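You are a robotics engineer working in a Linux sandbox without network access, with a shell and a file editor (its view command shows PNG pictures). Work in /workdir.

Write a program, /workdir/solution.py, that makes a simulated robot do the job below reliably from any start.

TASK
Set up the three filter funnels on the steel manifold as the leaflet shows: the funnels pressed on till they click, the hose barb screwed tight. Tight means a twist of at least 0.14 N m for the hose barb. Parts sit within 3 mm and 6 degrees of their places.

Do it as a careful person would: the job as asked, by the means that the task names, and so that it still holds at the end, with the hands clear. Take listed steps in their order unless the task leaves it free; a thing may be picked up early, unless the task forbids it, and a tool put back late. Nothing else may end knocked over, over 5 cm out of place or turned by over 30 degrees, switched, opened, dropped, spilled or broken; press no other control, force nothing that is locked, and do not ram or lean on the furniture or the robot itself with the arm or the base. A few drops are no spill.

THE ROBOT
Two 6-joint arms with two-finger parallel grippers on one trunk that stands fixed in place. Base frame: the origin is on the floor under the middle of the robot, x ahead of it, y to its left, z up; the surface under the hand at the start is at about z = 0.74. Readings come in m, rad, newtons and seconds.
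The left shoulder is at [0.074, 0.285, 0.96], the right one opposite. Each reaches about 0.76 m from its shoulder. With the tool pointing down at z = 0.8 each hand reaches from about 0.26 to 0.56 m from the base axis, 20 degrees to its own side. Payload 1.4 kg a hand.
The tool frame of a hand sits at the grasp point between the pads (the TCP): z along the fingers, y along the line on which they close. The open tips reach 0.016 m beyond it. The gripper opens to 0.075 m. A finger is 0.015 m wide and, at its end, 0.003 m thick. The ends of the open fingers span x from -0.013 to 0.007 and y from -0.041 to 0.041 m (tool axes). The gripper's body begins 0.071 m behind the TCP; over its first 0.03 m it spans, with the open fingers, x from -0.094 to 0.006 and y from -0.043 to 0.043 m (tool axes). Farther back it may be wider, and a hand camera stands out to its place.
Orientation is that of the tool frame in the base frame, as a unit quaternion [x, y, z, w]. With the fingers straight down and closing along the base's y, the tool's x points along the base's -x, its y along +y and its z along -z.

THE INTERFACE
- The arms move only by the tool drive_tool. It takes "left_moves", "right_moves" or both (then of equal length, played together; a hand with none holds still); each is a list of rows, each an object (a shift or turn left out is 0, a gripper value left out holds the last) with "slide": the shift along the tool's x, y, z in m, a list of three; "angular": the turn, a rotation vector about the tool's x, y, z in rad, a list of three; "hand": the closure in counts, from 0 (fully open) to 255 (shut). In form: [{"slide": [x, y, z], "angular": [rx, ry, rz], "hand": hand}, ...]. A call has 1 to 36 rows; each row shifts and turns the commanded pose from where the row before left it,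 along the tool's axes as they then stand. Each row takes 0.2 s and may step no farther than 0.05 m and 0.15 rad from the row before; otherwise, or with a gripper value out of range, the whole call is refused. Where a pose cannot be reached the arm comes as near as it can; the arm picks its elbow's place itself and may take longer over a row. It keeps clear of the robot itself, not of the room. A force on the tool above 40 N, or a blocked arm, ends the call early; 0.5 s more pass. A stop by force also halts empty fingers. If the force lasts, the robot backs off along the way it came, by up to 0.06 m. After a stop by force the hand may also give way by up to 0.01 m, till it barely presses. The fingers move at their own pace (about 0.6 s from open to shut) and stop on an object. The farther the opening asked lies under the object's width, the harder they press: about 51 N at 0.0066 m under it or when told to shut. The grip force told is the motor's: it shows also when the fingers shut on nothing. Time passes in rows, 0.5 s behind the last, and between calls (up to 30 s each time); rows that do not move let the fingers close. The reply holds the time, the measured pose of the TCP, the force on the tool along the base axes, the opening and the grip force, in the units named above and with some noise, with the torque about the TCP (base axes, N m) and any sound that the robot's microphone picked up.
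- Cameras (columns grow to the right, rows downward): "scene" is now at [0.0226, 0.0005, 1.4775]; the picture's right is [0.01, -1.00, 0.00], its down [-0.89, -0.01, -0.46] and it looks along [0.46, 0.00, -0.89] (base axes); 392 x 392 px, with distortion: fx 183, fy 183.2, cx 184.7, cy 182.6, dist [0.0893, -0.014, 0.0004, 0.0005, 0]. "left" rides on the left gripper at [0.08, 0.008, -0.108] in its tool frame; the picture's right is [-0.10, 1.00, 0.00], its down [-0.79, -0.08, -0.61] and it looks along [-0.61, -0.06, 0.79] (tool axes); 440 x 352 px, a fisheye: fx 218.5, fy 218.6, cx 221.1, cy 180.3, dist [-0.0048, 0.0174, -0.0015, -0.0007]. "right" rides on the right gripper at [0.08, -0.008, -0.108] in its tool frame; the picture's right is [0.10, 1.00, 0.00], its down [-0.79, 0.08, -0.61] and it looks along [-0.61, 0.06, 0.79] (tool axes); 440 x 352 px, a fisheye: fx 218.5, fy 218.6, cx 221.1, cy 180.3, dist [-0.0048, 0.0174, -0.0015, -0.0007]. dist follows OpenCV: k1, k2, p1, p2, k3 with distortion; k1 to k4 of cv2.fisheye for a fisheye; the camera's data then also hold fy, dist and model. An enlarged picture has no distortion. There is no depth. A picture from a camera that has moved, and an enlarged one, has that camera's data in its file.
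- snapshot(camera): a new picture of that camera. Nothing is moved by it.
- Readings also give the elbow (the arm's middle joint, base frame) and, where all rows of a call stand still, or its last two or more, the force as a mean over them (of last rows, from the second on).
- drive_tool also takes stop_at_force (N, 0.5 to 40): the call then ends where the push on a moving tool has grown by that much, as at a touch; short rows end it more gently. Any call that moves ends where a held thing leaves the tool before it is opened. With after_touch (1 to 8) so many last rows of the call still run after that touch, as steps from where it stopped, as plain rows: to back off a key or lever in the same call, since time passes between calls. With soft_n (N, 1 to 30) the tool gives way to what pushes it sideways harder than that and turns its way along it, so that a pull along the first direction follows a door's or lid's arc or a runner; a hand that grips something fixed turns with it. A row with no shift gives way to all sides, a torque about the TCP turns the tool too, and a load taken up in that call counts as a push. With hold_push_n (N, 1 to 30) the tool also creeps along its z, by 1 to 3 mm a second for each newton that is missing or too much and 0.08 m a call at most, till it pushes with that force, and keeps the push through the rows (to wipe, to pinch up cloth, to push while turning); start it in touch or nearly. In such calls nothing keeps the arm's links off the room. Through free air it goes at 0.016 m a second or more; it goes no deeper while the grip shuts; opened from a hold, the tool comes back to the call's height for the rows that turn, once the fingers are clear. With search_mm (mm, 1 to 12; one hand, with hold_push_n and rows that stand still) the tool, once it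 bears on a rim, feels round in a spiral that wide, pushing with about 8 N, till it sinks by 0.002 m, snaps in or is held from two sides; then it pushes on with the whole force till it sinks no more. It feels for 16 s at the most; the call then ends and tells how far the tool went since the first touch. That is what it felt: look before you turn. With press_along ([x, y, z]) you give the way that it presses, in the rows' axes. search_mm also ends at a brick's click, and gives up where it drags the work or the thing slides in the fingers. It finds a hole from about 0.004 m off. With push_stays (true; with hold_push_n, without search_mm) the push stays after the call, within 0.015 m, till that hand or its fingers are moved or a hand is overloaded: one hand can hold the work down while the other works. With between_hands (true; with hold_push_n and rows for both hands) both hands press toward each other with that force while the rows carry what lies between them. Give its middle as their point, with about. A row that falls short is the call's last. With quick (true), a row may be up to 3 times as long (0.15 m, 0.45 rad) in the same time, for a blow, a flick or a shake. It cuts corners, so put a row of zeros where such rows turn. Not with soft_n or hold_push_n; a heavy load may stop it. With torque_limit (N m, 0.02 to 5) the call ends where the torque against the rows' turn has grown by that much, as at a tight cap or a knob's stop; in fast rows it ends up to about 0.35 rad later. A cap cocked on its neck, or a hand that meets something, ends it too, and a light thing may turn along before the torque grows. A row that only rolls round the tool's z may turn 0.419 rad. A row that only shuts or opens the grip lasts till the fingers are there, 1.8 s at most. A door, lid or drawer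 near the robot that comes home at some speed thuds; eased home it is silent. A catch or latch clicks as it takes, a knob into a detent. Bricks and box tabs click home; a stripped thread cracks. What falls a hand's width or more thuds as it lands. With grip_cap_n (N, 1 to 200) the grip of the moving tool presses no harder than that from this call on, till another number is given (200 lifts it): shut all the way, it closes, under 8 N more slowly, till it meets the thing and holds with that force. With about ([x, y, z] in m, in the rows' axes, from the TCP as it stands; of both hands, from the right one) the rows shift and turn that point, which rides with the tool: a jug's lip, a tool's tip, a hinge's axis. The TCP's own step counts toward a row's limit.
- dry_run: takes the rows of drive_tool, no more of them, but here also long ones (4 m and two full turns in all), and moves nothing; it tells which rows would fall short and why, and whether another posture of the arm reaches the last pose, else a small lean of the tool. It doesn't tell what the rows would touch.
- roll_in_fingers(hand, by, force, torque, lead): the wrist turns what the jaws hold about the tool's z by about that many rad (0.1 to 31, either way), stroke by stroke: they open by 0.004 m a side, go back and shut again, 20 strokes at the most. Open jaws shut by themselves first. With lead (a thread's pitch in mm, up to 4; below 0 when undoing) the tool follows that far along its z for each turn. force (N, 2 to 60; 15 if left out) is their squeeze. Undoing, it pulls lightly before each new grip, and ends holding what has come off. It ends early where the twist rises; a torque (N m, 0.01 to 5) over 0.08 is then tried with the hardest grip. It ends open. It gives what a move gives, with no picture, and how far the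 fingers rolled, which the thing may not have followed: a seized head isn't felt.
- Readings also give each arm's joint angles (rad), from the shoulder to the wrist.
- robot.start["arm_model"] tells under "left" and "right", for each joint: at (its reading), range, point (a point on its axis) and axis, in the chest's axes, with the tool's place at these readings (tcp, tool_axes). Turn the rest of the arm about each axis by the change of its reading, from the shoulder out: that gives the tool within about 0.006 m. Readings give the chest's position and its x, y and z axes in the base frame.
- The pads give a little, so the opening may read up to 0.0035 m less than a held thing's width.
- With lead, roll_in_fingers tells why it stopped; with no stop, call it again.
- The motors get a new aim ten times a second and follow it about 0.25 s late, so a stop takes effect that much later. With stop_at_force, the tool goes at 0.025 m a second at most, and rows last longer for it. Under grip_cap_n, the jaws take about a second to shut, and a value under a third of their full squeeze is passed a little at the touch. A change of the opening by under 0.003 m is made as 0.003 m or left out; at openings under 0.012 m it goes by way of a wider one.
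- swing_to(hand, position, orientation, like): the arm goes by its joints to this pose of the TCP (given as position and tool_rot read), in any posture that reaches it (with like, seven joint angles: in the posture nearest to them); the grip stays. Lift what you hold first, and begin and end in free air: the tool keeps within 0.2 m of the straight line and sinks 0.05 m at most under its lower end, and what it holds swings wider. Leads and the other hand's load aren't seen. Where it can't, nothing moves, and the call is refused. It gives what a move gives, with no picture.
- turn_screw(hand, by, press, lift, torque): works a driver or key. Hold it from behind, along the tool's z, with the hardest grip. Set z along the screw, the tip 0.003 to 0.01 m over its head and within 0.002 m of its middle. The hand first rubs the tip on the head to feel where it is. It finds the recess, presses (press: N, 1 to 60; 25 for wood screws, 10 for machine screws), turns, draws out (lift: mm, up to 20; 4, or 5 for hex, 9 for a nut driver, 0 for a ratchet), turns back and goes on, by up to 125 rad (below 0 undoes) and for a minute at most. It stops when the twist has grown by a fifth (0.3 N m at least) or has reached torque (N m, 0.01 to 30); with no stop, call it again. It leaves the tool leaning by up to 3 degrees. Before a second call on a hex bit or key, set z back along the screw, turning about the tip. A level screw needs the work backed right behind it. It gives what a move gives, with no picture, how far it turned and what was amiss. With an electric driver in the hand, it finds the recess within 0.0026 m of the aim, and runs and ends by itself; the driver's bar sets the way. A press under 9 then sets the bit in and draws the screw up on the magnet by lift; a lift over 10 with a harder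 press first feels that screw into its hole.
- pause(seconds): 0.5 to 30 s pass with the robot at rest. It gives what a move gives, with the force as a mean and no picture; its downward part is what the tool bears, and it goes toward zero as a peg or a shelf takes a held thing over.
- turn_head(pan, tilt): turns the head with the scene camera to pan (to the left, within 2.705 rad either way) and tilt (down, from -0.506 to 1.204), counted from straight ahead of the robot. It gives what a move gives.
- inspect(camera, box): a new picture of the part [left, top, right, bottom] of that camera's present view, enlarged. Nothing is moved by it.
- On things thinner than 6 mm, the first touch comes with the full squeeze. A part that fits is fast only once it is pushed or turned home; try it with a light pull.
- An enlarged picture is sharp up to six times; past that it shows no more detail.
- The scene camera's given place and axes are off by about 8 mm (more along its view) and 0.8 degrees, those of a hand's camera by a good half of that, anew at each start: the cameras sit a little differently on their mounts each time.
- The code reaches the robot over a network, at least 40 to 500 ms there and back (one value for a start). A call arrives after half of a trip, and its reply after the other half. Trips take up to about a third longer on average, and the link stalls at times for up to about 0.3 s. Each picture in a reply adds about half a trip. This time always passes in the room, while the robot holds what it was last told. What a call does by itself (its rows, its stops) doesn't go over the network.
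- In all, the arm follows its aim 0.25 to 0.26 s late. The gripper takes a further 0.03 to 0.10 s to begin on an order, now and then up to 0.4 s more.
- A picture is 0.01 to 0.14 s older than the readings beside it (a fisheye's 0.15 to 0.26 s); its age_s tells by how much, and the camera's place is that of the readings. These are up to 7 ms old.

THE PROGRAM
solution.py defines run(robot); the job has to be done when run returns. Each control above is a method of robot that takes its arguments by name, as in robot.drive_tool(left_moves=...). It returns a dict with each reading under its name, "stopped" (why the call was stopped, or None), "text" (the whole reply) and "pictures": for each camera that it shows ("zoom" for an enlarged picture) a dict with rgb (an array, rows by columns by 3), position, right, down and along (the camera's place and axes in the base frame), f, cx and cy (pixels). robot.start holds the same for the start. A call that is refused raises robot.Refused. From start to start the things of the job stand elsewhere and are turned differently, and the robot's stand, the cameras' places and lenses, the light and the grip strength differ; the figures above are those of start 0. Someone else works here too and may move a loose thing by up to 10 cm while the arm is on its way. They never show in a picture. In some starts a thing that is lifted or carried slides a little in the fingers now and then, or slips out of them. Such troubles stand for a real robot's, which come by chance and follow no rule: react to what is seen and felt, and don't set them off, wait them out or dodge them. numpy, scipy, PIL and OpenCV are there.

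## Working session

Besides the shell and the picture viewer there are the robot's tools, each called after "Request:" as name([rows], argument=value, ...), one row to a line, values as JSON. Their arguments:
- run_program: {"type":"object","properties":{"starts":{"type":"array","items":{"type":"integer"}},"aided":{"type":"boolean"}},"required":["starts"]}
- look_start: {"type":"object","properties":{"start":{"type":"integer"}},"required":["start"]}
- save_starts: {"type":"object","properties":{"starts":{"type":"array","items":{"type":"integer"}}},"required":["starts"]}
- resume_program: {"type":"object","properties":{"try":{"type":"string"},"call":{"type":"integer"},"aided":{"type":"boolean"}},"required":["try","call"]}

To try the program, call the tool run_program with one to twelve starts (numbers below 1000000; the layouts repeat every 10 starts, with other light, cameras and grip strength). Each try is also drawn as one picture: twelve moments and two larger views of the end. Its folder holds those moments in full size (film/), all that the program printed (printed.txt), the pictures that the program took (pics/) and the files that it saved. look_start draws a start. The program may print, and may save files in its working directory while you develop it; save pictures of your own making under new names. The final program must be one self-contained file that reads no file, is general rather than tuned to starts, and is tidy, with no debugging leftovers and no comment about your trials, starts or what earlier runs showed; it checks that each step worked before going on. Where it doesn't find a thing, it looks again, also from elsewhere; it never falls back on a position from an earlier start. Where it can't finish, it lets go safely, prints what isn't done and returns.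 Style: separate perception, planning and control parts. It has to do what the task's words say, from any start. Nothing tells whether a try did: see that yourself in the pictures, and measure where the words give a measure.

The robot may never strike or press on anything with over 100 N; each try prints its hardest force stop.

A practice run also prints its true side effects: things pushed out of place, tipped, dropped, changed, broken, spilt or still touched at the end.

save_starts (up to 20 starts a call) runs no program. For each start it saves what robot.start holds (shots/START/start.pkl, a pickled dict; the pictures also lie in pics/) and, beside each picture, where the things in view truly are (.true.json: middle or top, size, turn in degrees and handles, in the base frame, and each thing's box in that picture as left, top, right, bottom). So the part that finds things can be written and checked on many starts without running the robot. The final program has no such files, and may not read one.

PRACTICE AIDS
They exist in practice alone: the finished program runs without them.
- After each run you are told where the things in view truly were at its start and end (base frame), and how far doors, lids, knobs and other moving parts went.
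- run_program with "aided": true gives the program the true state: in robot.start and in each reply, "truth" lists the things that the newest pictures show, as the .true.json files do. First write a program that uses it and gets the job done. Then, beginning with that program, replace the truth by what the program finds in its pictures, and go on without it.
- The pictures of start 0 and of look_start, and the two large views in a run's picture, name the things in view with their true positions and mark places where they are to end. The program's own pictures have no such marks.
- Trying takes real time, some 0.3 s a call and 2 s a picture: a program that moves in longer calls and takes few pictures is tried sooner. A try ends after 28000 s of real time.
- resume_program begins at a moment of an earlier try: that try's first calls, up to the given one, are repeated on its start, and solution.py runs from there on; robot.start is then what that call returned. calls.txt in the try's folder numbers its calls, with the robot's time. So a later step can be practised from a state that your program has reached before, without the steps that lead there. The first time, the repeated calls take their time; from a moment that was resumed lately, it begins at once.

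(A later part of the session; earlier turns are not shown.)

```bash
cd /workdir && cat src/d_pic.py
```

```text
# ----------------------------------------------------------------------------
# Perception
# ----------------------------------------------------------------------------
class Picture:
    """One picture with its lens; points are given in the camera's own frame."""

    COLOURS = ("blue", "amber", "white", "dark")

    def __init__(self, data):
        self.rgb = np.ascontiguousarray(data["rgb"])
        self.size = np.array(self.rgb.shape[1::-1])
        self.f = np.array([data["f"], data.get("fy", data["f"])])
        self.centre = np.array([data["cx"], data["cy"]])
        self.model, self.dist = data.get("model"), data.get("dist")
        axes = np.array([data["right"], data["down"], data["along"]]).T
        self.told = frame(data["position"], Rotation.from_matrix(axes).as_matrix())
        self._slopes, self._edge_maps, self._colour_maps, self.grain = None, {}, None, None

    def project(self, X):
        if self.model == "fisheye":
            r = np.hypot(X[..., 0], X[..., 1]) + 1e-12
            t = np.arctan2(r, X[..., 2])
            bend = np.polyval([*self.dist[3::-1], 1], np.minimum(t * t, 2.0))
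            xy = X[..., :2] * (t * bend / r)[..., None]
        else:
            xy = X[..., :2] / np.maximum(X[..., 2:], 1e-4)
            if self.model:
                k1, k2, p1, p2, k3 = self.dist
                r2 = np.minimum((xy * xy).sum(-1, keepdims=True), 4.0)
                lean = np.array([p2, p1])
                xy = xy * (np.polyval([k3, k2, k1, 1], r2) + 2 * (xy @ lean)[..., None]) + r2 * lean
        return xy * self.f + self.centre

    def shows(self, u, margin=3):
        inside = ((u > margin) & (u < self.size - 1 - margin)).all(-1)
        if self.model == "fisheye":
            inside &= norm((u - self.centre) / self.f, axis=-1) < 1.0
        return inside

    def colour_maps(self):
        """How well each pixel matches each of the COLOURS, from 0 to 1."""
        if self._colour_maps is None:
            r, g, b = cv2.split(cv2.GaussianBlur(self.rgb.astype(np.float32), (0, 0), 1) + 8)
            cold = (b - r) / (b + r)
            self._colour_maps = np.array([ramp(cold, 0.05, 0.28), ramp(-cold, 0.12, 0.25),
                                          ramp(-abs(cold + 0.03), -0.17, -0.1) * ramp(g, 70, 120),
                                          ramp(-g, -170, -110) * ramp(-cold, -0.3, -0.15)])
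        return self._colour_maps

    def slopes(self):
        """Colour gradients (brightness and two colour differences) along columns and rows."""
        if self._slopes is None:
            mix = np.float32([[0.3, 0.45, 0.25], [0.7, -0.7, 0], [0.35, 0.35, -0.7]])
            im = cv2.GaussianBlur(cv2.transform(self.rgb.astype(np.float32), mix), (0, 0), 0.7)
            self._slopes = [cv2.Sobel(im, -1, *d, scale=0.125) for d in ((1, 0), (0, 1))]
            power = (self._slopes[0] ** 2 + self._slopes[1] ** 2).sum(-1)[::3, ::3]
            self.grain = max(0.5, float(np.sqrt(np.percentile(power, 40))))
        return self._slopes

    def edge_peaks(self, u, normals, reach):
        """Offsets along each normal at which an edge may lie, and their merit from 0 to 1."""
        at = (u[:, None] + np.arange(-reach - 1, reach + 2)[:, None] * normals[:, None]).astype(np.float32)
        gx, gy = (cv2.remap(g, at, None, cv2.INTER_LINEAR) for g in self.slopes())
        nx, ny = normals[:, :1, None], normals[:, 1:, None]
        across, along = norm(gx * nx + gy * ny, axis=-1), norm(gy * nx - gx * ny, axis=-1)
        before, mid, after = across[:, :-2], across[:, 1:-1], across[:, 2:]
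        peak = (mid > before) & (mid >= after)
        fine = peak * 0.5 * (after - before) / np.maximum(2 * mid - before - after, 1e-6)
        return np.arange(-reach, reach + 1) + fine, peak * self._merit(mid, along[:, 1:-1])

    def _merit(self, across, along):
        clean = np.maximum(across - 1.5 * along - 0.7 * self.grain, 0)
        return clean / (clean + 1.5 * self.grain + 1)

    def edge_maps(self, shrink):
        """Edge merit for each of eight directions, at a reduced size."""
        if shrink not in self._edge_maps:
            gx, gy = self.slopes()
            xx, xy, yy = (np.einsum("ijk,ijk->ij", a, b) for a, b in ((gx, gx), (gx, gy), (gy, gy)))
            turns = [(float(np.cos(a)), float(np.sin(a))) for a in np.arange(8) * np.pi / 8]
            power = [np.sqrt(np.abs(xx * c * c + xy * 2 * c * s + yy * s * s)) for c, s in turns]
            maps = [self._merit(power[k], power[k - 4]) for k in range(8)]
            maps = [cv2.GaussianBlur(m, (0, 0), 0.8 * shrink)[::shrink, ::shrink] for m in maps]
            self._edge_maps[shrink] = np.minimum(np.array(maps) * (0.7 + 0.3 * shrink), 0.8)
        return self._edge_maps[shrink]


def direction_bins(normals):
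    return np.round(np.arctan2(normals[:, 1], normals[:, 0]) * 8 / np.pi).astype(int) % 8


def slide_template(maps, layers, u, reach):
    """The sum of maps[layer] over the points u, for every shift of up to `reach` pixels."""
    total = np.zeros((2 * reach + 1, 2 * reach + 1), np.float32)
    corner = np.round(u).astype(int) - reach
    start, stop = np.maximum(corner, 0), np.minimum(corner + len(total), maps.shape[:0:-1])
    table = np.column_stack([layers, start, stop, start - corner, stop - corner])[(stop > start).all(1)]
    for layer, x0, y0, x1, y1, a0, b0, a1, b1 in table.tolist():
        total[b0:b1, a0:a1] += maps[layer, y0:y1, x0:x1]
    return total


class Belief:
    """A Kalman filter over the poses of things and cameras and the errors of the arms."""

    def __init__(self):
        self.members, self.cov = [], np.zeros((0, 0))

    def enrol(self, member, sigma):
        span = slice(len(self.cov), len(self.cov) + len(sigma))
        self.members.append(member)
        self.cov = np.pad(self.cov, (0, len(sigma)))
        self.loosen(span, sigma)
        return span

    def loosen(self, span, sigma, keep=1.0, axes=None):
        """Keeps a share of what is known of these unknowns and adds new doubt along the axes."""
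        self.cov[span] *= np.reshape(keep, (-1, 1))
        self.cov[:, span] *= keep
        doubt = np.diag(sigma) if axes is None else axes * sigma
        self.cov[span, span] += doubt @ doubt.T

    def update(self, B, spread, z, information):
        """Takes in the best fit z of B @ error, whose prior covariance was `spread`."""
        gain = self.cov @ B.T
        step = gain @ np.linalg.solve(spread, z)
        self.cov = self.cov - gain @ information @ np.linalg.solve(np.eye(len(z)) + spread @ information, gain.T)
        self.cov = (self.cov + self.cov.T) / 2
        for member in self.members:
            member.correct(step[member.span])


def doubt(mm, degrees):
    """Standard deviations of a pose."""
    return np.concatenate([np.broadcast_to(mm, 3) * MM, np.broadcast_to(degrees, 3) * DEG])


class Body:
    """Something with an uncertain pose, which may ride on another body or on a tool."""

    def __init__(self, belief, local, sigma, parent=None, shape=None):
        self.belief, self.local, self.parent, self.shape = belief, local, parent, shape
        self.span = belief.enrol(self, sigma)

    @property
    def pose(self):
        return self.local if self.parent is None else self.parent.pose @ self.local

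    @property
    def middle(self):
        return carry(self.pose, self.shape.middle)

    def correct(self, step):
        self.local = self.local @ twist(step)

    def screws(self):
        """Its twist in the base frame per unit of each unknown of the belief."""
        J = np.zeros((6, len(self.belief.cov))) if self.parent is None else self.parent.screws()
        J[:, self.span] += adjoint(self.pose)
        return J

    def loosen(self, sigma, axes=None, keep=1.0):
        """Adds doubt along the axes of a frame: by default the base's, at the body's middle."""
        axes = frame(self.middle) if axes is None else axes
        self.belief.loosen(self.span, sigma, keep, adjoint(inv(self.pose) @ axes))

    def put(self, pose, sigma, parent=None, axes=None):
        self.parent, self.local = parent, pose if parent is None else inv(parent.pose) @ pose
        self.loosen(sigma, axes, keep=0.0)


class Thing(Body):
    """The board, the manifold or a part of the kit: lost, fixed, loose, held or seated."""

    def __init__(self, belief, shape, kind=None):
        super().__init__(belief, np.eye(4), doubt(1, 1), shape=shape)
        self.kind, self.state = kind, "lost"


class Tool:
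    """Where a gripper truly is: its reading, corrected by what the cameras taught about the arm."""

    PLAY = np.array([0.1, 0.04, 0.05, 0.1, 0.15, 0.2]) * DEG
    BACKLASH = np.array([0.13, 0, 0, 0, 0.05, 0.1]) * DEG
    USUAL = np.array([0, 0.5, 1.2, 1.1, 0, 0])

    def __init__(self, belief, arm, told, width):
        self.belief, self.arm, self.width = belief, arm, width
        self.q, self.base, self.slack = arm.joints(told), np.eye(4), np.zeros(6)
        self.weights = np.concatenate([np.zeros(18), np.array([1.2, 0.5, 0.8, -0.22]) * DEG])
        offsets, gains, sags = [0.5, 1.5, 1.5, 3, 1.5, 2.5], [0.15, 0.3, 0.3, 0.3, 0.3, 0.15], [0.8, 0.3, 0.3, 0.12]
        self.span = belief.enrol(self, np.concatenate([self.PLAY, np.array(offsets + gains + sags) * DEG,
                                                       doubt((12, 6, 8), (0.3, 0.7, 0.5))]))
        self._refresh()
        B = (adjoint(inv(self.pose)) @ self.screws())[:3]
        belief.update(B, B @ belief.cov @ B.T, np.zeros(3), np.eye(3) / (7 * MM) ** 2)

    def _terms(self, q):
        """Joint errors per unit of each weight: play, offsets, gains and sag under gravity."""
        terms = np.zeros(q.shape + (22,))
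        j, hand_out = np.arange(6), np.sin(q[..., 1:4].sum(-1))
        terms[..., j, j] = terms[..., j, j + 6] = 1
        terms[..., j, j + 12] = q - self.USUAL
        terms[..., 2, 18] = np.sin(q[..., 1] + q[..., 2]) - 0.9
        terms[..., 2, 19] = terms[..., 3, 20] = hand_out
        terms[..., 4, 21] = np.tanh(q[..., 4] / 0.06)
        return terms

    def poses(self, q):
        """True poses at joint readings q."""
        return self.base @ self.arm.pose(q + self._terms(q) @ self.weights + self.slack)

    def joints(self, poses):
        """Joint readings at which the tool truly has these poses."""
        q = true = self.arm.joints(inv(self.base) @ poses)
        for _ in range(2):
            q = true - self._terms(q) @ self.weights - self.slack
        return q

    def _refresh(self):
        self.pose = self.poses(self.q)

    def follow(self, q):
        """The joints have moved on to q, so the play in them has settled anew."""
        keep = np.exp(-np.abs(q - self.q) / 0.05)
        self.belief.loosen(slice(self.span.start, self.span.start + 6), self.PLAY * np.sqrt(1 - keep ** 2), keep)
        self.weights[:6] *= keep
        self.slack = np.clip(self.slack - 0.5 * (q - self.q), -self.BACKLASH, self.BACKLASH)
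        self.q = q
        self._refresh()

    def correct(self, step):
        self.weights = self.weights + step[:22]
        self.base = self.base @ frame(self.arm.base) @ twist(step[22:]) @ frame(-self.arm.base)
        self._refresh()

    def screws(self):
        J, terms = np.zeros((6, len(self.belief.cov))), self._terms(self.q)
        joints = adjoint(self.base) @ self.arm.screws(self.q + terms @ self.weights)
        J[:, self.span] = np.hstack([joints @ terms, adjoint(self.base @ frame(self.arm.base))])
        return J

    @property
    def shape(self):
        return finger_outline(self.width)

    def solids(self, whole=True):
        """Shapes and poses of the fingers and, if asked, of the whole hand and arm."""
        fingers = [(shape, self.pose @ frame(side * self.width / 2 * EY)) for side, shape in FINGERS.items()]
        points = self.arm.knuckles(self.q)
        limbs = [(LIMB, axis_frame(a, b - a)) for a, b in zip(points[:2], points[1:])]
        return fingers + ([(PALM, self.pose)] + limbs if whole else [])


class Sighting:
    """The edges of one body as a picture should show them; z is a twist of the body."""

    def __init__(self, picture, camera, shape, pose, screens=(), spacing=5):
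        self.picture, self.shape, self.relative = picture, shape, inv(camera) @ pose
        eye = camera[:3, 3]
        step = spacing * max(0.1, norm(carry(pose, shape.middle) - eye)) / picture.f[0]
        points, tangents = shape.edges(carry(inv(pose), eye), step)
        ahead = carry(self.relative, points)
        seen = picture.shows(picture.project(ahead)) & (ahead[:, 2] > 0.03)
        seen[seen] = unscreened(eye, carry(pose, points[seen]), screens if seen.any() else [])
        self.points, self.tangents, self.share = points[seen], tangents[seen], seen.mean()

    def outline(self):
        """Which of the edge points have the background on one side."""
        eye = inv(self.relative)[:3, 3]
        aside = 0.4 * MM * unit(np.cross(self.points - eye, self.tangents))
        return ~np.all([self.shape.hides(eye, 2 * (self.points + d) - eye, 0) for d in (aside, -aside)], 0)

    def project(self, z=np.zeros(6)):
        """Pixels and normals of the edge points."""
        T = self.relative @ twist(z)
        u = self.picture.project(carry(T, self.points))
        along = unit(self.picture.project(carry(T, self.points + 1e-4 * self.tangents)) - u)
        return u, along[:, ::-1] * (-1, 1)

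    def flow(self, z=np.zeros(6)):
        """How the pixels move with z."""
        T = self.relative @ twist(z)
        X = carry(T, self.points)
        g = (self.picture.project(X[:, None] + 1e-6 * T[:3, :3].T) - self.picture.project(X)[:, None]) / 1e-6
        g = g.transpose(0, 2, 1)
        return np.concatenate([g, np.cross(self.points[:, None], g)], -1)


class EdgeFit:
    """Finds the twists, given their prior covariance, that lay sightings on a picture's edges."""

    WEIGHT = 0.15   # neighbouring edge points err together, so each counts for less than one

    def __init__(self, sightings, spread):
        self.sightings, self.spread, self.picture = sightings, spread, sightings[0].picture
        self.prior = np.linalg.inv(spread)
        fits = [self._refine(z) for z in self._starts()]
        _, self.z, self.information, merits = max(fits, key=lambda fit: fit[0])
        found, outline = ramp(merits, 0.03, 0.25), np.concatenate([s.outline() for s in sightings])
        # An inner edge between faces of one colour may not show, so missing it counts for little.
        self.quality = found.sum() / (found.sum() + (1 - found) @ np.where(outline, 1, 0.3) + 1)
        self.surprise = self.z @ self.prior @ self.z

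    def _linearise(self, z):
        twists = z.reshape(-1, 6)
        u, normals = (np.vstack(a) for a in zip(*[s.project(t) for s, t in zip(self.sightings, twists)]))
        flow, row = np.zeros((len(u), 2, len(z))), 0
        for k, (s, t) in enumerate(zip(self.sightings, twists)):
            flow[row:row + len(s.points), :, 6 * k:6 * k + 6] = s.flow(t)
            row += len(s.points)
        return u, normals, flow

    def _starts(self):
        """Rough fits: samples of the prior, each slid over the picture to where it fits best."""
        zero = np.zeros(len(self.spread))
        u, normals, flow = self._linearise(zero)
        drift = flow.mean(0)
        shifts = drift @ self.spread @ drift.T + 1e-6 * np.eye(2)
        gain = self.spread @ drift.T @ np.linalg.inv(shifts)
        samples = np.random.default_rng(0).standard_normal((400, len(zero))) @ np.linalg.cholesky(self.spread).T
        samples = np.vstack([zero, 1.2 * (samples - samples @ drift.T @ gain.T)])
        few = slice(None, None, 1 + len(u) // 160)
        bends = samples @ np.einsum("nij,ni->nj", flow[few], normals[few]).T
        reach = min(3.5 * np.sqrt(np.linalg.eigvalsh(shifts)[1]) + 1, 150)
        shrink = 1 if reach < 15 else 2 if reach < 50 else 3
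        grid = np.arange(-int(reach / shrink), int(reach / shrink) + 1) * shrink
        grid = np.stack(np.meshgrid(grid, grid), -1)
        unlikely = np.einsum("abi,ij,abj->ab", grid, np.linalg.inv(shifts + np.eye(2)), grid)
        found, apart = [], np.full(len(samples), np.inf)
        while len(found) < 60 and apart.max() > 1.2 * shrink:
            k = np.argmax(apart > max(1.2 * shrink, np.median(apart))) if found else 0
            apart = np.minimum(apart, np.sqrt(np.mean((bends - bends[k]) ** 2, 1)))
            fit = slide_template(self.picture.edge_maps(shrink), direction_bins(normals[few]),
                                 (u + flow @ samples[k])[few] / shrink, len(grid) // 2)
            fit = fit / len(u[few]) - 0.004 * (unlikely + min(samples[k] @ self.prior @ samples[k], 6))
            best = np.unravel_index(fit.argmax(), fit.shape)
            found.append((fit[best], samples[k] + gain @ grid[best]))
        return [z for _, z in sorted(found, key=lambda f: -f[0])[:3]] + [zero]

    def _refine(self, z):
        for reach, widths in ((7, (3, 2.5, 2)), (5, (2, 1.5, 1.2)), (3, (1, 0.8, 0.8))):
            u, normals, flow = self._linearise(z)
            A, rows, z0 = np.einsum("nij,ni->nj", flow, normals), np.arange(len(u)), z
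            offsets, merits = self.picture.edge_peaks(u, normals, reach)
            for width in np.repeat(widths, 2):
                near = merits * np.exp(-0.5 * ((offsets - (A @ (z - z0))[:, None]) / width) ** 2)
                chosen = near.argmax(1)
                weighted = A.T * (near[rows, chosen] * self.WEIGHT / min(width, 1.5) ** 2)
                information = weighted @ A
                z = np.linalg.solve(information + self.prior, weighted @ (offsets[rows, chosen] + A @ z0))
        merits = near[rows, chosen]
        return np.sqrt(merits).sum() - z @ self.prior @ z, z, information, merits
```

```bash
cd /workdir && cat src/e_world.py src/e_zeyes.py
```

```text
def surface_samples(kind, eye):
    """Points spread over the side of a part that eye sees, and the colour of each."""
    view = axis_frame(kind.shape.middle, kind.shape.middle - eye)
    steps = np.linspace(-1, 1, 12) * kind.shape.reach
    rays = carry(view, [(x, y, 0) for x in steps for y in steps]) - eye
    depths = np.array([pierce(cylinder, eye, eye + 2 * rays, -1 * MM) for cylinder in kind.shape.cylinders])
    hit = depths.min(0) < 1
    colours = np.array([Picture.COLOURS.index(colour) for colour in kind.paint])
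    return eye + 2 * rays[hit] * depths.min(0)[hit, None], colours[depths.argmin(0)[hit]]


def resting(shape, tilt, yaw, spot):
    """The pose of a shape that lies with its middle over a spot on the floor."""
    T = spin(2, yaw) @ spin(1, tilt)
    return shifted(T, spot - level(carry(T, shape.middle)) - carry(T, shape.skin)[:, 2].min() * UP)


class Overhead(Picture):
    """The part of a picture round a spot, redrawn as if the camera looked straight down."""

    def __init__(self, picture, camera, spot, radius, pixel):
        self.camera, self.spot, self.pixel = frame(camera[:3, 3], np.diag([1, -1, -1])), spot, pixel
        half = int(radius / pixel)
        steps = np.arange(-half, half + 1) * pixel
        plane = carry(inv(camera), spot + steps[:, None] * EX - steps[:, None, None] * EY)
        rgb = cv2.remap(picture.rgb, picture.project(plane).astype(np.float32), None, cv2.INTER_LINEAR,
                        borderMode=cv2.BORDER_REPLICATE)
        x, y, height = carry(inv(self.camera), spot) / pixel
        super().__init__(dict(rgb=rgb, f=height, cx=half - x, cy=half - y, position=camera[:3, 3],
                              right=EX, down=-EY, along=-UP))
        valid = picture.shows(picture.project(plane[::2, ::2])) & (plane[::2, ::2, 2] > 0)
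        self.edges, self.tints = self.edge_maps(2) * valid, self.colour_maps()[:, ::2, ::2] * valid

    def likeness(self, shape, pose, reach, kind=None):
        """How well a shape fits here, for each shift of its pose by up to `reach` cells."""
        u, normals = Sighting(self, self.camera, shape, pose, spacing=6).project()
        score = slide_template(self.edges, direction_bins(normals), u / 2, reach) / max(len(u), 1)
        if kind:
            points, colours = surface_samples(kind, carry(inv(pose), self.camera[:3, 3]))
            u = self.project(carry(inv(self.camera) @ pose, points))
            score = (score + 0.1) * (slide_template(self.tints, colours, u / 2, reach) / len(u)) ** 2
        return score

    def search(self, shape, poses, radius, count, kind=None):
        """The best few fits, apart from each other, of these poses shifted by up to `radius`."""
        reach = int(radius / self.pixel / 2)
        scores = np.array([self.likeness(shape, pose, reach, kind) for pose in poses])
        best, found = scores.max(0), []
        for _ in range(count):
            row, column = np.unravel_index(best.argmax(), best.shape)
            pose = poses[scores[:, row, column].argmax()]
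            scale = 2 * (self.camera[2, 3] - carry(pose, shape.middle)[2]) / self.f[0]
            found.append((best[row, column], shifted(pose, scale * np.array([column - reach, reach - row, 0]))))
            cv2.circle(best, (int(column), int(row)), int(0.7 * shape.reach / self.pixel), 0, -1)
        return found


def told_pose(reply, side):
    return frame(reply[side + "_position"], Rotation.from_quat(reply[side + "_tool_rot"]).as_matrix())


class World:
    """All that is known of the room and the robot, kept up to date from pictures."""

    LEAST_EDGE_POINTS = 14

    def __init__(self, start):
        self.belief = belief = Belief()
        self.lenses = {name: Picture(data) for name, data in start["pictures"].items()}
        self.cameras = {"scene": Body(belief, self.lenses["scene"].told, doubt((6, 6, 10), 0.7))}
        self.tools, self.mounts = {}, {}
        for side in SIDES:
            arm, told = Arm(start["arm_model"][side], np.array(start["chest position"])), told_pose(start, side)
            self.tools[side] = Tool(belief, arm, told, start[side + "_width"])
            self.mounts[side] = inv(told) @ self.lenses[side].told
            self.cameras[side] = Body(belief, self.mounts[side], doubt((3.5, 3.5, 7), 0.4), self.tools[side])
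        self.board, self.manifold = Thing(belief, board_shape()), Thing(belief, manifold_shape())
        self.parts = [Thing(belief, kind.shape, kind) for kind in STEPS for _ in kind.places]

    def things(self):
        return [thing for thing in [self.manifold, self.board] + self.parts if thing.state != "lost"]

    def floor(self, point):
        """The spot on the board or on the table under a point."""
        on_board = self.board.state != "lost" and (abs(carry(inv(self.board.pose), point)) < self.board.shape.high)[:2].all()
        return level(point) + (TABLE_HEIGHT + BOARD_THICKNESS * on_board) * UP

    def leaflet_distance(self, points):
        """How far points are from the room that the leaflet takes up behind the board."""
        return LEAFLET - (points - self.board.pose[:3, 3]) @ self.board.pose[:3, 0]

    def screens(self, name, body):
        """The shapes, with their poses, that may stand between a camera and a body."""
        solids = [(thing.shape, thing.pose) for thing in self.things() if thing not in (body, self.board)]
        solids += [solid for side, tool in self.tools.items() if tool is not body for solid in tool.solids(side != name)]
        eye = self.cameras[name].pose[:3, 3]
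        middles = np.array([carry(pose, shape.middle) for shape, pose in solids + [(body.shape, body.pose)]]) - eye
        reaches = np.array([shape.reach for shape, _ in solids] + [body.shape.reach]) / norm(middles, axis=1)
        spans = np.where(reaches < 1, np.arcsin(np.minimum(reaches, 1)), np.pi)
        apart = np.arccos(np.clip(unit(middles) @ unit(middles[-1]), -1, 1))
        return [solid for solid, near in zip(solids, apart < spans + spans[-1]) if near]

    def sight(self, name, picture, body):
        return Sighting(picture, self.cameras[name].pose, body.shape, body.pose, self.screens(name, body))

    def tint(self, name, picture, part, pose):
        """How well the colours in a picture agree with a part at this pose."""
        camera = self.cameras[name].pose
        points, colours = surface_samples(part.kind, carry(inv(pose), camera[:3, 3]))
        u = picture.project(carry(inv(camera) @ pose, points))
        seen = picture.shows(u) & unscreened(camera[:3, 3], carry(pose, points), self.screens(name, part))
        columns, rows = np.round(u[seen]).astype(int).T
        return picture.colour_maps()[colours[seen], rows, columns].mean() if seen.any() else 1.0

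    def fit(self, name, picture, bodies):
        """Fits together those of the bodies that a picture should show; None if there are none."""
        sightings = {body: self.sight(name, picture, body) for body in bodies}
        sightings = {body: s for body, s in sightings.items() if len(s.points) >= self.LEAST_EDGE_POINTS}
        if not sightings:
            return None
        camera = self.cameras[name].screws()
        B = np.vstack([adjoint(inv(body.pose)) @ (body.screws() - camera) for body in sightings])
        misfit = [doubt(0.15, 0.15 * MM / body.shape.reach / DEG) for body in sightings]
        fit = EdgeFit(list(sightings.values()), B @ self.belief.cov @ B.T + np.diag(np.concatenate(misfit) ** 2))
        fit.B, fit.share = B, np.mean([s.share for s in sightings.values()])
        return fit

    def accept(self, fit):
        self.belief.update(fit.B, fit.spread, fit.z, fit.information)

    def find_fixtures(self, name, picture):
        """Looks for the board, and for the manifold on it, in a wide picture."""
        for thing, radius, pixel, ends in ((self.board, 0.3, 3 * MM, (0,)), (self.manifold, 0.15, 2 * MM, (0, 180))):
            if thing.state == "lost":
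                guess = frame([0.47, 0, TABLE_HEIGHT + BOARD_THICKNESS]) if thing is self.board else self.board.pose
                view = Overhead(picture, self.cameras[name].pose, guess[:3, 3], radius + thing.shape.reach, pixel)
                poses = [guess @ spin(2, (yaw + end) * DEG) for yaw in range(-44, 45, 2) for end in ends]
                score, pose = view.search(thing.shape, poses, radius, 1)[0]
                thing.put(pose, doubt((6, 6, 0.1), (0.03, 0.03, 1.5)))
                fit = self.fit(name, picture, [thing])
                if score < 0.3 or not fit or fit.quality < 0.45:
                    return False
                self.accept(fit)
                thing.state = "fixed"
        return True

    def rest_poses(self, kind, tilt, spot, turns):
        yaws = np.linspace(0, 2 * np.pi, turns if np.sin(tilt) > 0.01 else 1, endpoint=False)
        return [resting(kind.shape, tilt, yaw, self.floor(spot)) for yaw in yaws]

    def find_parts(self, name, tiles, radius):
        """Looks for the lost parts in tiles: pictures, each with the spot round which to look."""
        views = [(picture, Overhead(picture, self.cameras[name].pose, self.floor(spot), radius + 0.05, MM))
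                 for picture, spot in tiles]
        for kind in sorted(STEPS, key=lambda kind: -kind.radius):
            lost, guesses = [part for part in self.parts if part.kind is kind and part.state == "lost"], []
            for picture, view in views if lost else []:
                poses = [pose for tilt in kind.rests for pose in self.rest_poses(kind, tilt, view.spot, 12)]
                guesses += [(score, carry(pose, kind.shape.middle), picture, view)
                            for score, pose in view.search(kind.shape, poses, radius, 4, kind) if score > 0.1]
            for self.note, spot, picture, view in sorted(guesses, key=lambda guess: -guess[0])[:16]:
                if lost and self.gap(spot[None]) > 0.4 * kind.radius and self.confirm(name, picture, view, lost[-1], spot):
                    lost.pop().state = "loose"

    def gap(self, points):
        """How near some points come to the things on the table."""
        return min(thing.shape.distance(carry(inv(thing.pose), points)).min()
                   for thing in self.things() if thing is not self.board)

    def confirm(self, name, picture, view, part, spot):
        """Tries each way in which a part may lie at a spot, and takes the best if it is convincing."""
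        kind, guesses, fits = part.kind, [], []
        for rank, tilt in enumerate(kind.rests):
            poses = self.rest_poses(kind, tilt, spot, 24)
            guesses += [(*view.search(kind.shape, poses[k:k + 12], 0.016, 1, kind)[0], rank) for k in range(0, len(poses), 12)]
        for score, pose, rank in guesses:
            part.put(pose, doubt((4, 4, 3), 5))
            fit = self.fit(name, picture, [part]) if score > 0.5 * max(guess[0] for guess in guesses) else None
            if fit:
                fits.append((fit.quality + 0.1 * score - 0.07 * rank - 0.005 * fit.surprise, fit, pose))
        if not fits:
            return False
        score, fit, pose = max(fits, key=lambda fit: fit[0])
        part.put(pose, doubt((4, 4, 3), 5))
        pose = pose @ twist(fit.z)
        tint, gap = self.tint(name, picture, part, pose), self.gap(carry(pose, part.shape.skin))
        good = fit.share > 0.65 and fit.quality > 0.6 and tint > 0.55 and gap > -5 * MM
        DEBUG(part.kind.name, good, self.note, score, fit.share, fit.quality, tint, gap, carry(pose, part.shape.middle),pose,fits)
        if good:
            self.accept(fit)
        return good


class Eyes:
    """Takes pictures and hands them to the world."""

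    def __init__(self, robot, world):
        self.robot, self.world = robot, world

    def shoot(self, name, points=None, margin=0.012):
        """A wide picture, or an enlarged one of some points; None if they are out of view."""
        world = self.world
        if points is None:
            picture = Picture(self.robot.snapshot(camera=name)["pictures"][name])
        else:
            lens, ahead = world.lenses[name], carry(inv(world.cameras[name].pose), points)
            u = lens.project(ahead)
            half = max(np.ptp(u, axis=0).max() / 2 + margin * lens.f[0] / norm(ahead, axis=1).mean(), lens.size[0] / 12)
            box = np.clip((u.min(0) + u.max(0)) / 2 + [[-half], [half]], 0, lens.size).round().astype(int)
            if (box[1] - box[0]).min() < 0.6 * half:
                return None
            picture = Picture(self.robot.inspect(camera=name, box=box.ravel().tolist())["pictures"]["zoom"])
        if name in SIDES:
            tool = world.tools[name]
            tool.follow(tool.arm.joints(picture.told @ inv(world.mounts[name])))
        return picture

    def track(self, name, picture, bodies, least=0.55):
        """Corrects the world by where a picture shows some bodies. Tells whether it does show them."""
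        fit = picture and self.world.fit(name, picture, bodies)
        if not fit or fit.quality < least:
            return False
        self.world.accept(fit)
        return True

    def glance(self, side):
        """Finds where a hand is from all that its camera sees."""
        picture = self.shoot(side)
        for part in self.world.parts:
            if part.state == "loose":
                part.loosen(doubt((0.7, 0.7, 0.1), 0.7))
        return self.track(side, picture, self.world.things()) and self.track(side, picture, self.world.things())

    def survey(self):
        """Looks over the whole table with the head camera for what is lost."""
        world = self.world
        if not world.find_fixtures("scene", self.shoot("scene")):
            return
        tiles = []
        for spot in carry(world.board.pose, [(x, y, 0) for x in (0.1, -0.11) for y in (0, -0.22, 0.22, -0.44, 0.44)]):
            picture = self.shoot("scene", [spot], 0.15)
            if picture:
                self.track("scene", picture, [world.manifold, world.board])
                tiles.append((picture, spot))
        world.find_parts("scene", tiles, 0.125)
```

```bash
cd /workdir && cat src/f_plan.py src/g_ctrl.py dev/e7.py
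```

```text
# ----------------------------------------------------------------------------
# Planning
# ----------------------------------------------------------------------------
class Stuck(Exception):
    """A step can't be done as things stand."""


class Planner:
    """Chooses grips, resting places and paths from what the world knows."""

    TURNS = spin(2, np.arange(0, 360, 7.5) * DEG)
    GAPES = ((18 * MM, 0.0), (7 * MM, 1.0))   # how much wider than a part the fingers open, and its cost
    RESTAGING_COST = 2.5

    def __init__(self, world):
        self.world = world

    def freedom(self, side, q, width, part=None, carried=None, margin=MM):
        """For each posture, the least clearance of the hand as a multiple of what it needs.

        `part` is no obstacle; with `carried`, its pose in the tool frame, it moves along.
        """
        world, tool = self.world, self.world.tools[side]
        solids = [(shape, end * width / 2 * EY) for end, shape in FINGERS.items()] + [(PALM, np.zeros(3))]
        skin = np.vstack([shape.skin + at for shape, at in solids]
                         + ([] if carried is None else [carry(carried, part.shape.skin)]))

        def need(points):
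            return margin + 0.045 * np.hypot(points[..., 0], points[..., 2] - 10 * MM)

        T = tool.poses(q)
        points, needs = skin @ T[:, :3, :3].transpose(0, 2, 1) + T[:, None, :3, 3], need(skin)
        gaps = np.minimum(points[..., 2] - TABLE_HEIGHT, world.leaflet_distance(points))
        wrists, free = tool.arm.knuckles(q)[:, 2:], np.full(len(q), 9.0)
        for thing in world.things():
            if thing is part:
                continue
            back, hull = inv(thing.pose), carry(thing.pose, thing.shape.skin)
            give = 2 * MM if thing.state == "loose" else 0
            near = points[..., 2] < hull[:, 2].max() + 0.03
            near[near] = ((points[near] > hull.min(0) - 0.03) & (points[near] < hull.max(0) + 0.03)).all(-1)
            gaps[near] = np.minimum(gaps[near], thing.shape.distance(carry(back, points[near])) + give)
            wrist_gaps = thing.shape.distance(carry(back, wrists.reshape(-1, 3))).reshape(-1, 2).min(1)
            free = np.minimum(free, (wrist_gaps - 0.05) / (margin + 0.01))
            close = near.any(1)
            if close.any() and thing is not world.board:
                inside = (hull - T[close, None, :3, 3]) @ T[close, :3, :3]
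                pokes = np.full(inside.shape[:2], 1.0)
                for shape, at in solids:
                    near = ((inside > shape.low + at - 0.02) & (inside < shape.high + at + 0.02)).all(-1)
                    pokes[near] = np.minimum(pokes[near], shape.distance(inside[near] - at) + give)
                free[close] = np.minimum(free[close], (pokes / need(inside)).min(1))
        return np.minimum(free, (gaps / needs).min(1))

    def strain(self, side, q):
        """The cost of postures: high near the joints' limits, and endless beyond them."""
        room = self.world.tools[side].arm.room(q)
        cost = 2 * ramp(-room, -0.3, 0) ** 2 + 0.3 * q[..., 4] ** 2 + 0.1 * q[..., 5] ** 2 + ramp(-q[..., 2], -1, 0) ** 2
        return np.where((room > 0.04) & (abs(q[..., 4]) < 1.15) & (abs(q[..., 0]) < 1.5), cost, np.inf)

    def holds(self, side, part, pose, locals_, width, rough=False):
        """For each pose in the tool frame: cost, tool pose and opening of the best way to hold a part at a pose."""
        tool = self.world.tools[side]
        T = pose @ self.TURNS @ np.linalg.inv(locals_)[:, None]
        q = tool.joints(T)
        costs = self.strain(side, q)
        lowest = (T[..., 2, :3] @ hand_corners(width).T).min(-1) + T[..., 2, 3]
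        costs[lowest < TABLE_HEIGHT] = np.inf
        openings, extra = np.zeros(costs.shape), np.full(costs.shape, 0.0 if rough else np.inf)
        for gape, price in () if rough else self.GAPES:
            todo, opening = costs + price < (costs + extra).min(1, keepdims=True), min(width + gape, FULL_OPENING)
            if todo.any():
                free = self.freedom(side, q[todo], opening, part)
                cost = np.where(free > 1, price + 2 * ramp(-free, -3.5, -1) ** 2, np.inf)
                openings[todo] = np.where(cost < extra[todo], opening, openings[todo])
                extra[todo] = np.minimum(cost, extra[todo])
        best = np.arange(len(T)), (costs + extra).argmin(1)
        return (costs + extra)[best], T[best], openings[best]

    def options(self, part, pose, wanted=None, rough=False):
        """The cost of each grip on a part at a pose, with a row for each hand."""
        grips_ = np.array(part.kind.grips)
        widths = np.array([grip.width for grip in grips_])
        costs = np.full((len(SIDES), len(grips_)), np.inf)
        for (row, side), width in itertools.product(enumerate(SIDES), set(widths)):
            some = (widths == width) & (True if wanted is None else wanted[row])
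            if some.any():
                costs[row, some] = self.holds(side, part, pose, [g.local for g in grips_[some]], width, rough)[0]
        return costs + [grip.cost / 2 for grip in grips_]

    def stages(self, part):
        """Poses on free spots of the board in which a part can be put down, each with a cost."""
        world, kind = self.world, part.kind
        edge = world.board.shape.high - part.shape.reach - 0.01
        grid = carry(world.board.pose, [(x, y, 0) for x in np.arange(-edge[0], edge[0], 0.02)
                                        for y in np.arange(-edge[1], edge[1], 0.02)])
        others = [carry(t.pose, t.shape.skin) for t in world.things() if t not in (part, world.board)]
        others = np.vstack(others + [carry(world.board.pose, world.board.shape.skin[world.board.shape.skin[:, 2] > MM])])
        room = norm(grid[:, None, :2] - others[:, :2], axis=-1).min(1) - part.shape.reach
        costs = np.where(room > 0.008, ramp(-room, -0.05, 0) ** 2 + abs(grid[:, 1]), np.inf)
        stages = []
        for _ in range(10):
            spot, cost = grid[costs.argmin()], costs.min()
            costs[norm(grid - spot, axis=1) < 0.06] = np.inf
            for tilt in kind.stands if cost < np.inf else ():
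                stages += [(cost, pose) for pose in world.rest_poses(kind, tilt, spot, 8)]
        return stages

    def route(self, parts, seat):
        """Picks the part to bring to a seat: (part, hand, grip, the pose to take it to first)."""
        grips_ = parts[0].kind.grips
        goal = self.options(parts[0], seat) + [0.4 * ((grip.pitch / DEG - 15) / 40) ** 2 for grip in grips_]
        if parts[0].kind is BARB:
            sweeps = np.array([[self.stroke(side, parts[0], seat, grip.local, grip.width + 0.01)[1] for grip in grips_] for side in SIDES])
            goal = np.where(sweeps > 0.5 * sweeps.max(), 6 * (1 - sweeps / max(sweeps.max(), DEG)), np.inf)
        starts = {part: self.options(part, part.pose) for part in parts}
        plans = [((start + goal).min(), part, start + goal, seat) for part, start in starts.items()]
        for part, start in sorted(starts.items(), key=lambda item: item[1].min()):
            if self.RESTAGING_COST + start.min() + goal.min() >= min(plan[0] for plan in plans):
                break
            wanted, hopes = np.isfinite(start) | np.isfinite(goal), []
            for cost, pose in self.stages(part):
                stage = self.options(part, pose, wanted, rough=True)
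                hopes.append((cost + (start + stage).min() + (stage + goal).min(), cost, pose))
            for tried, (hope, cost, pose) in enumerate(sorted(hopes, key=lambda hope: hope[0])[:30]):
                if self.RESTAGING_COST + hope + 0.3 * tried < min(plan[0] for plan in plans):
                    stage = self.options(part, pose, wanted)
                    total = self.RESTAGING_COST + cost + (start + stage).min() + (stage + goal).min()
                    plans.append((total, part, start + stage, pose))
        total, part, costs, target = min(plans, key=lambda plan: plan[0])
        if total == np.inf:
            raise Stuck(f"no way was found to bring a {part.kind.name} to its place")
        row, column = np.unravel_index(costs.argmin(), costs.shape)
        self.total = total
        return part, list(SIDES)[row], grips_[column], target

    def stroke(self, side, part, pose, local, width):
        """The longest free clockwise sweep of a hand round a part's axis: (first tool pose, angle)."""
        T = pose @ self.TURNS[::-1] @ inv(local)
        q = self.world.tools[side].joints(T)
        free = self.strain(side, q) < 2
        if free.any():
            free[free] = self.freedom(side, q[free], width, part) > 1.6
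        free, q = np.tile(free, 2), np.tile(q, (2, 1))
        linked = free[1:] & free[:-1] & (abs(np.diff(q, axis=0)).max(1) < 0.5)
        steps = [np.append(linked[k:], False).argmin() for k in range(len(T))]
        return T[np.argmax(steps)], max(steps) * 2 * np.pi / len(T)

    def path(self, side, goal, width, part=None):
        """Postures that lead the hand, and the part in it, freely from where it is to a goal posture."""
        tool, best = self.world.tools[side], (-np.inf, None)
        carried = None if part is None else part.local
        ends = tool.poses(np.array([tool.q, goal]))
        enough = min(1, 0.95 * self.freedom(side, np.array([tool.q, goal]), width, part, carried, 0.014).min())
        for height in TABLE_HEIGHT + np.array([0, 0.1, 0.14, 0.18, 0.22, 0.27, 0.33]):
            lifted = [tool.joints(shifted(T, max(height - T[2, 3], 0) * UP)) for T in ends]
            corners = [tool.q, *np.clip(lifted, *(tool.arm.limits + (0.03, -0.03)).T), goal]
            way = np.vstack([np.linspace(a, b, 2 + int(abs(b - a).max() / 0.04)) for a, b in zip(corners, corners[1:])])
            free = self.freedom(side, way, width, part, carried, 0.014).min()
            if free >= enough:
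                return corners[1:]
            best = max(best, (free, corners[1:]), key=lambda way: way[0])
        if best[0] < min(0.15, enough - 0.1):
            raise Stuck(f"the {side} hand has no free path")
        return best[1]


# ----------------------------------------------------------------------------
# Control
# ----------------------------------------------------------------------------
class Hand:
    """Drives one arm. Its joints are soft and stick, so they stay somewhat behind their aim."""

    ROWS, ROW_SHIFT, ROW_TURN = 36, 0.045, 0.14
    FRICTION = np.array([8, 14, 20, 16, 12, 12]) * 1e-3   # the most that a free joint trails its aim

    def __init__(self, robot, world, side):
        self.robot, self.world, self.side = robot, world, side
        self.tool = world.tools[side]
        self.arm, self.aim = self.tool.arm, self.tool.q
        self.part, self.reply = None, robot.start

    def drive(self, aims, rest=0, opening=None, **options):
        """Sends joint aims, one a row, and then rests for some rows. Tells whether all rows ran."""
        aims = np.vstack([self.aim, *aims])
        poses = self.arm.pose(aims)
        steps = [untwist(inv(a) @ b) for a, b in zip(poses, poses[1:])] + [np.zeros(6)] * rest
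        rows = [{"slide": step[:3].tolist(), "angular": step[3:].tolist()} for step in steps]
        if opening is not None:
            rows[0]["hand"] = int(round(255 * (1 - min(opening / FULL_OPENING, 1))))
        for first in range(0, len(rows), self.ROWS):
            self.reply = self.robot.drive_tool(**{self.side + "_moves": rows[first:first + self.ROWS]}, **options)
            if self.reply["stopped"]:
                break
        self.tool.follow(self.arm.joints(told_pose(self.reply, self.side)))
        self.tool.width = self.reply[self.side + "_width"]
        self.aim = self.tool.q if self.reply["stopped"] else aims[-1]
        return not self.reply["stopped"]

    def glide(self, start, end, pace=1.0):
        """Aims from one posture to another that begin and end gently."""
        poses = self.arm.pose(np.linspace(start, end, 9))
        steps = np.array([untwist(inv(a) @ b) for a, b in zip(poses, poses[1:])])
        rows = 8 * max(norm(steps[:, :3], axis=1).max() / self.ROW_SHIFT, norm(steps[:, 3:], axis=1).max() / self.ROW_TURN)
        shares = np.cumsum([0.5] + [1] * int(rows / pace + 0.2) + [0.4])
        return list(start + np.outer(shares / shares[-1], end - start))

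    def move(self, corners, pace=1.0, rest=1, **options):
        """Aims at one posture after another in free air."""
        aims = [self.aim]
        for corner in corners:
            if abs(corner - aims[-1]).max() > (0.025 if corner is not corners[-1] else 0):
                aims += self.glide(aims[-1], corner, pace)
        if not self.drive(aims[1:], rest, **options):
            raise Stuck(f"the {self.side} arm was stopped: {self.reply['stopped']}")
        self.aim = self.tool.q + np.clip(self.aim - self.tool.q, -self.FRICTION, self.FRICTION)

    def nudge(self, pose, pace=0.3, rest=1, **options):
        """Goes on to a pose close by, trailing the aim as it does now."""
        self.move([self.tool.joints(pose) + self.aim - self.tool.q], pace, rest, **options)

    def lean(self, q, force, point):
        """How far the aim has to lie beyond posture q for the tool to exert a force at a point."""
        return np.concatenate([force, np.cross(point, force)]) @ self.arm.screws(q) / Arm.STIFFNESS
import pickle
def DEBUG(*a): pass
np.set_printoptions(suppress=True, precision=1, linewidth=200, floatmode='fixed')
PICS=[]
class Job:
    def __init__(s,robot):
        s.robot=robot; s.world=w=World(robot.start); s.eyes=Eyes(robot,w); s.planner=Planner(w); s.hands={k:Hand(robot,w,k) for k in SIDES}
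    def keep(s,name,pic,tag):
        w=s.world
        PICS.append(dict(tag=tag,name=name,rgb=pic.rgb,f=pic.f[0],fy=pic.f[1],cx=pic.centre[0],cy=pic.centre[1],model=pic.model,dist=pic.dist,cam=w.cameras[name].pose,things=[(t.kind.name if t.kind else 'manifold' if t is w.manifold else 'board',t.state,t.pose) for t in w.things()],tools={k:(t.pose,t.width) for k,t in w.tools.items()}))
    def look(s,name,bodies,points,tag):
        pic=s.eyes.shoot(name,points); out=''
        for b in bodies:
            f=s.world.fit(name,pic,[b])
            if f:
                out+=' | q%.2f %s%s'%(f.quality,f.z[:3]*1e3,f.z[3:5]/DEG)
                if f.quality>.5: s.world.accept(f)
        s.keep(name,pic,tag); print('  look',len(PICS)-1,tag,out); return pic
    def travel(s,h,pose,**k):
        h.move(s.planner.path(h.side,h.tool.joints(shifted(pose,.012*UP)),max(h.tool.width,k.get('opening',0)),h.part)+[h.tool.joints(pose)],**k)
    def park(s,h):
        sg=SIDES[h.side]; q=h.arm.joints(frame([0.16,0.56*sg,0.97])@spin(2,69*sg*DEG)@spin(1,np.pi))
        if abs(q-h.tool.q).max()>.1: h.move(s.planner.path(h.side,q,.075) if s.world.board.state!='lost' else [q],rest=0)
    def calibrate(s,h):
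        sg=SIDES[h.side]; w=s.world
        for k,(p,yaw,pitch) in enumerate((((-.08,.2,.2),-25,-10),((-.02,.06,.17),-70,15),((-.03,.12,.17),30,0))):
            T=frame(carry(w.board.pose,np.array(p)*(1,sg,1)))@spin(2,yaw*sg*DEG)@spin(1,np.pi-pitch*DEG); T[0,3]=min(T[0,3],.44)
            s.travel(h,T)
            if k==0: s.look(h.side,[h.tool],carry(h.tool.pose,[(0,.05,0),(0,-.05,0)]),'fingers')
            print('glance',s.eyes.glance(h.side))
    def pick(s,part,side,grip,cap):
        h=s.hands[side]; w=s.world
        c,T,op=(x[0] for x in s.planner.holds(side,part,part.pose,[grip.local],grip.width))
        rel=inv(part.pose)@T; up=unit(UP-T[2,1]*T[:3,1])
        s.travel(h,shifted(T,.045*up),opening=.075); s.eyes.glance(side)
        part.loosen(doubt(2,3)); pic=s.look(side,[part],carry(part.pose,part.shape.skin),'hover')
        if part.kind in (SUPPORT,LID):
            part.state='lost'; w.note=0; spot=w.floor(part.middle); print('confirm',w.confirm(side,pic,Overhead(pic,w.cameras[side].pose,spot,.08,MM),part,spot),angle(part.pose[:3,2],UP)/DEG); part.state='loose'
        T=min(part.pose@spin(2,np.arange(360)*DEG)@inv(grip.local),key=lambda X:norm((X-T)[:3,:3]))
        h.nudge(T,opening=op,rest=0); print('  at grasp',(h.tool.pose-T)[:3,3]*1e3)
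        h.drive([],2,0,grip_cap_n=cap); print('  width',h.tool.width,h.reply[side+'_gripper_force'])
        L=inv(h.tool.pose)@part.pose
        part.put(part.pose,doubt(2,3),h.tool); part.state='held'; h.part=part
        h.nudge(shifted(T,.04*up),.5)
        s.look(side,[part],carry(part.pose,part.shape.skin),'lifted')
    def report(s,h,part,target,tag):
        r=h.reply; x=inv(target)@part.pose
        print('  ',tag,'off',x[:3,3]*1e3,'tilt',x[:2,2]/DEG,'F',np.array(r.get(h.side+'_mean force',r[h.side+'_ft_force'])),'w %.1f'%(h.tool.width*1e3),r['stopped'] or '',{k:v for k,v in r.items() if not k.startswith(('left','right','chest','head','time','text','pictures','truth','stopped'))} or '')
    def place(s,part,side,target,seated):
        h=s.hands[side]; w=s.world; kind=part.kind
        c,T,op=(x[0] for x in s.planner.holds(side,part,target,[part.local],h.tool.width))
        if kind is BARB and seated: T,sweep=s.planner.stroke(side,part,target,part.local,.036); print('sweep',sweep/DEG)
        goal=T@part.local; depth=kind.depth if seated else 0
        below=[w.manifold]+[p for p in w.parts if p.state=='seated' and norm((p.pose-target)[:2,3])<.02] if seated else [w.board]
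        s.travel(h,shifted(T,(depth+.016)*UP)); s.eyes.glance(side)
        pts=lambda: np.vstack([carry(part.pose,part.shape.skin),carry(shifted(target,-.015*UP),part.shape.skin)])
        part.loosen(doubt(1,2)); s.look(side,below+[part],pts(),'above')
        h.nudge(shifted(goal,(depth+.006)*UP)@inv(part.local),.1)
        s.look(side,below+[part],pts(),'near'); s.report(h,part,target,'near')
        s.keep('scene',s.eyes.shoot('scene',pts()),'scene')
        lag=h.aim-h.tool.q
        h.drive(h.glide(h.aim,h.tool.joints(shifted(goal,(depth-.003)*UP)@inv(part.local))+lag,.08),2); s.report(h,part,target,'mouth')
        for F in [f for f in (1,2,4,7,11,15,20,26) if f<=MAXF[kind.name]] if seated else []:
            q=h.tool.joints(shifted(goal,((part.pose-goal)[2,3]-.002)*UP)@inv(part.local))
            h.drive(h.glide(h.aim,q+lag+h.lean(q,-F*UP,part.pose[:3,3]),.3),2); s.report(h,part,target,'F%d'%F)
            if h.reply['stopped'] or 'click' in h.reply['text']: break
        if kind is BARB and seated:
            L=part.local
            for n in range(22):
                z=(part.pose-goal)[2,3]
                Q=h.tool.joints(shifted(goal,z*UP)@spin(2,-np.linspace(0,sweep,int(sweep/.1)+2))@inv(part.local))
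                A=[q+h.lean(q,-3*UP,goal[:3,3]) for q in Q]; A=h.glide(h.aim,A[0])+A[1:]; M=[]
                for a in np.array_split(A,2):
                    h.drive(list(a),2); r=h.reply
                    M.append(r[side+'_moment'][2]+np.cross((h.tool.pose-part.pose)[:3,3],r[side+'_ft_force'])[2])
                s.report(h,part,target,'M %.2f %.2f'%tuple(M))
                h.drive(h.glide(h.aim,Q[-1]),1); part.loosen(doubt(1,2)); s.look(side,below+[part],pts(),'turned'); print('   z %.1f'%((part.pose-goal)[2,3]*1e3))
                z=(part.pose-goal)[2,3]
                h.drive([],1,.036)
                Q=h.tool.joints(shifted(goal,z*UP)@spin(2,-np.linspace(sweep,0,int(sweep/.1)+2))@inv(L))
                h.drive(h.glide(h.aim,Q[0])+list(Q[1:])); h.nudge(shifted(goal,z*UP)@inv(L))
                part.put(shifted(goal,z*UP),doubt(2,4),h.tool); 
                if n<3: s.look(side,below+[part],pts(),'free'); s.report(h,part,target,'free')
                h.drive([],2,0,grip_cap_n=15 if n<17 else 50)
                part.loosen(doubt(1,2)); s.look(side,below+[part],pts(),'grip')
        h.drive(h.glide(h.aim,h.tool.q+lag,.6),2); s.report(h,part,target,'ease')
        part.loosen(doubt(1.5,2)); s.look(side,below+[part],pts(),'in'); s.report(h,part,target,'seen')
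        h.drive([],2,h.tool.width+.014); part.put(part.pose,doubt(1,1.5),w.manifold if seated else None); part.state='seated' if seated else 'loose'; h.part=None
        h.nudge(shifted(h.tool.pose,.045*UP),.5)
        s.look(side,below+[part],pts(),'left'); s.report(h,part,target,'end')
MAXF={'filter base':15,'filter support':11,'filter funnel':26,'funnel lid':7,'hose barb':4}
def run(robot):
    s=Job(robot); w=s.world
    try:
        for h in s.hands.values(): s.park(h)
        s.eyes.survey()
        for h in s.hands.values(): s.calibrate(h); s.park(h)
        for kind in STEPS:
            for y in kind.places[:1]:
                for k in range(4):
                    seat=w.manifold.pose@frame([0,y,kind.seat])
                    part,side,grip,target=s.planner.route([p for p in w.parts if p.kind is kind and p.state=='loose'],seat)
                    print(kind.name,side,grip.pitch/DEG,target is seat,'t',s.hands[side].reply['time'])
                    for o in SIDES:
                        if o!=side: s.park(s.hands[o])
                    try:
                        s.pick(part,side,grip,30); s.place(part,side,w.manifold.pose@frame([0,y,kind.seat]) if target is seat else target,target is seat)
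                    except Stuck as e:
                        print(e); h=s.hands[side]; h.part=None; part.state='lost'; part.put(part.pose,doubt(1,1)); s.park(h); s.eyes.survey(); print(part.state,part.middle*1e3,angle(part.pose[:3,2],UP)/DEG); continue
                    if target is seat: break
    finally:
        pickle.dump(PICS,open('log.pkl','wb')); print(' '*1900+'.')
```

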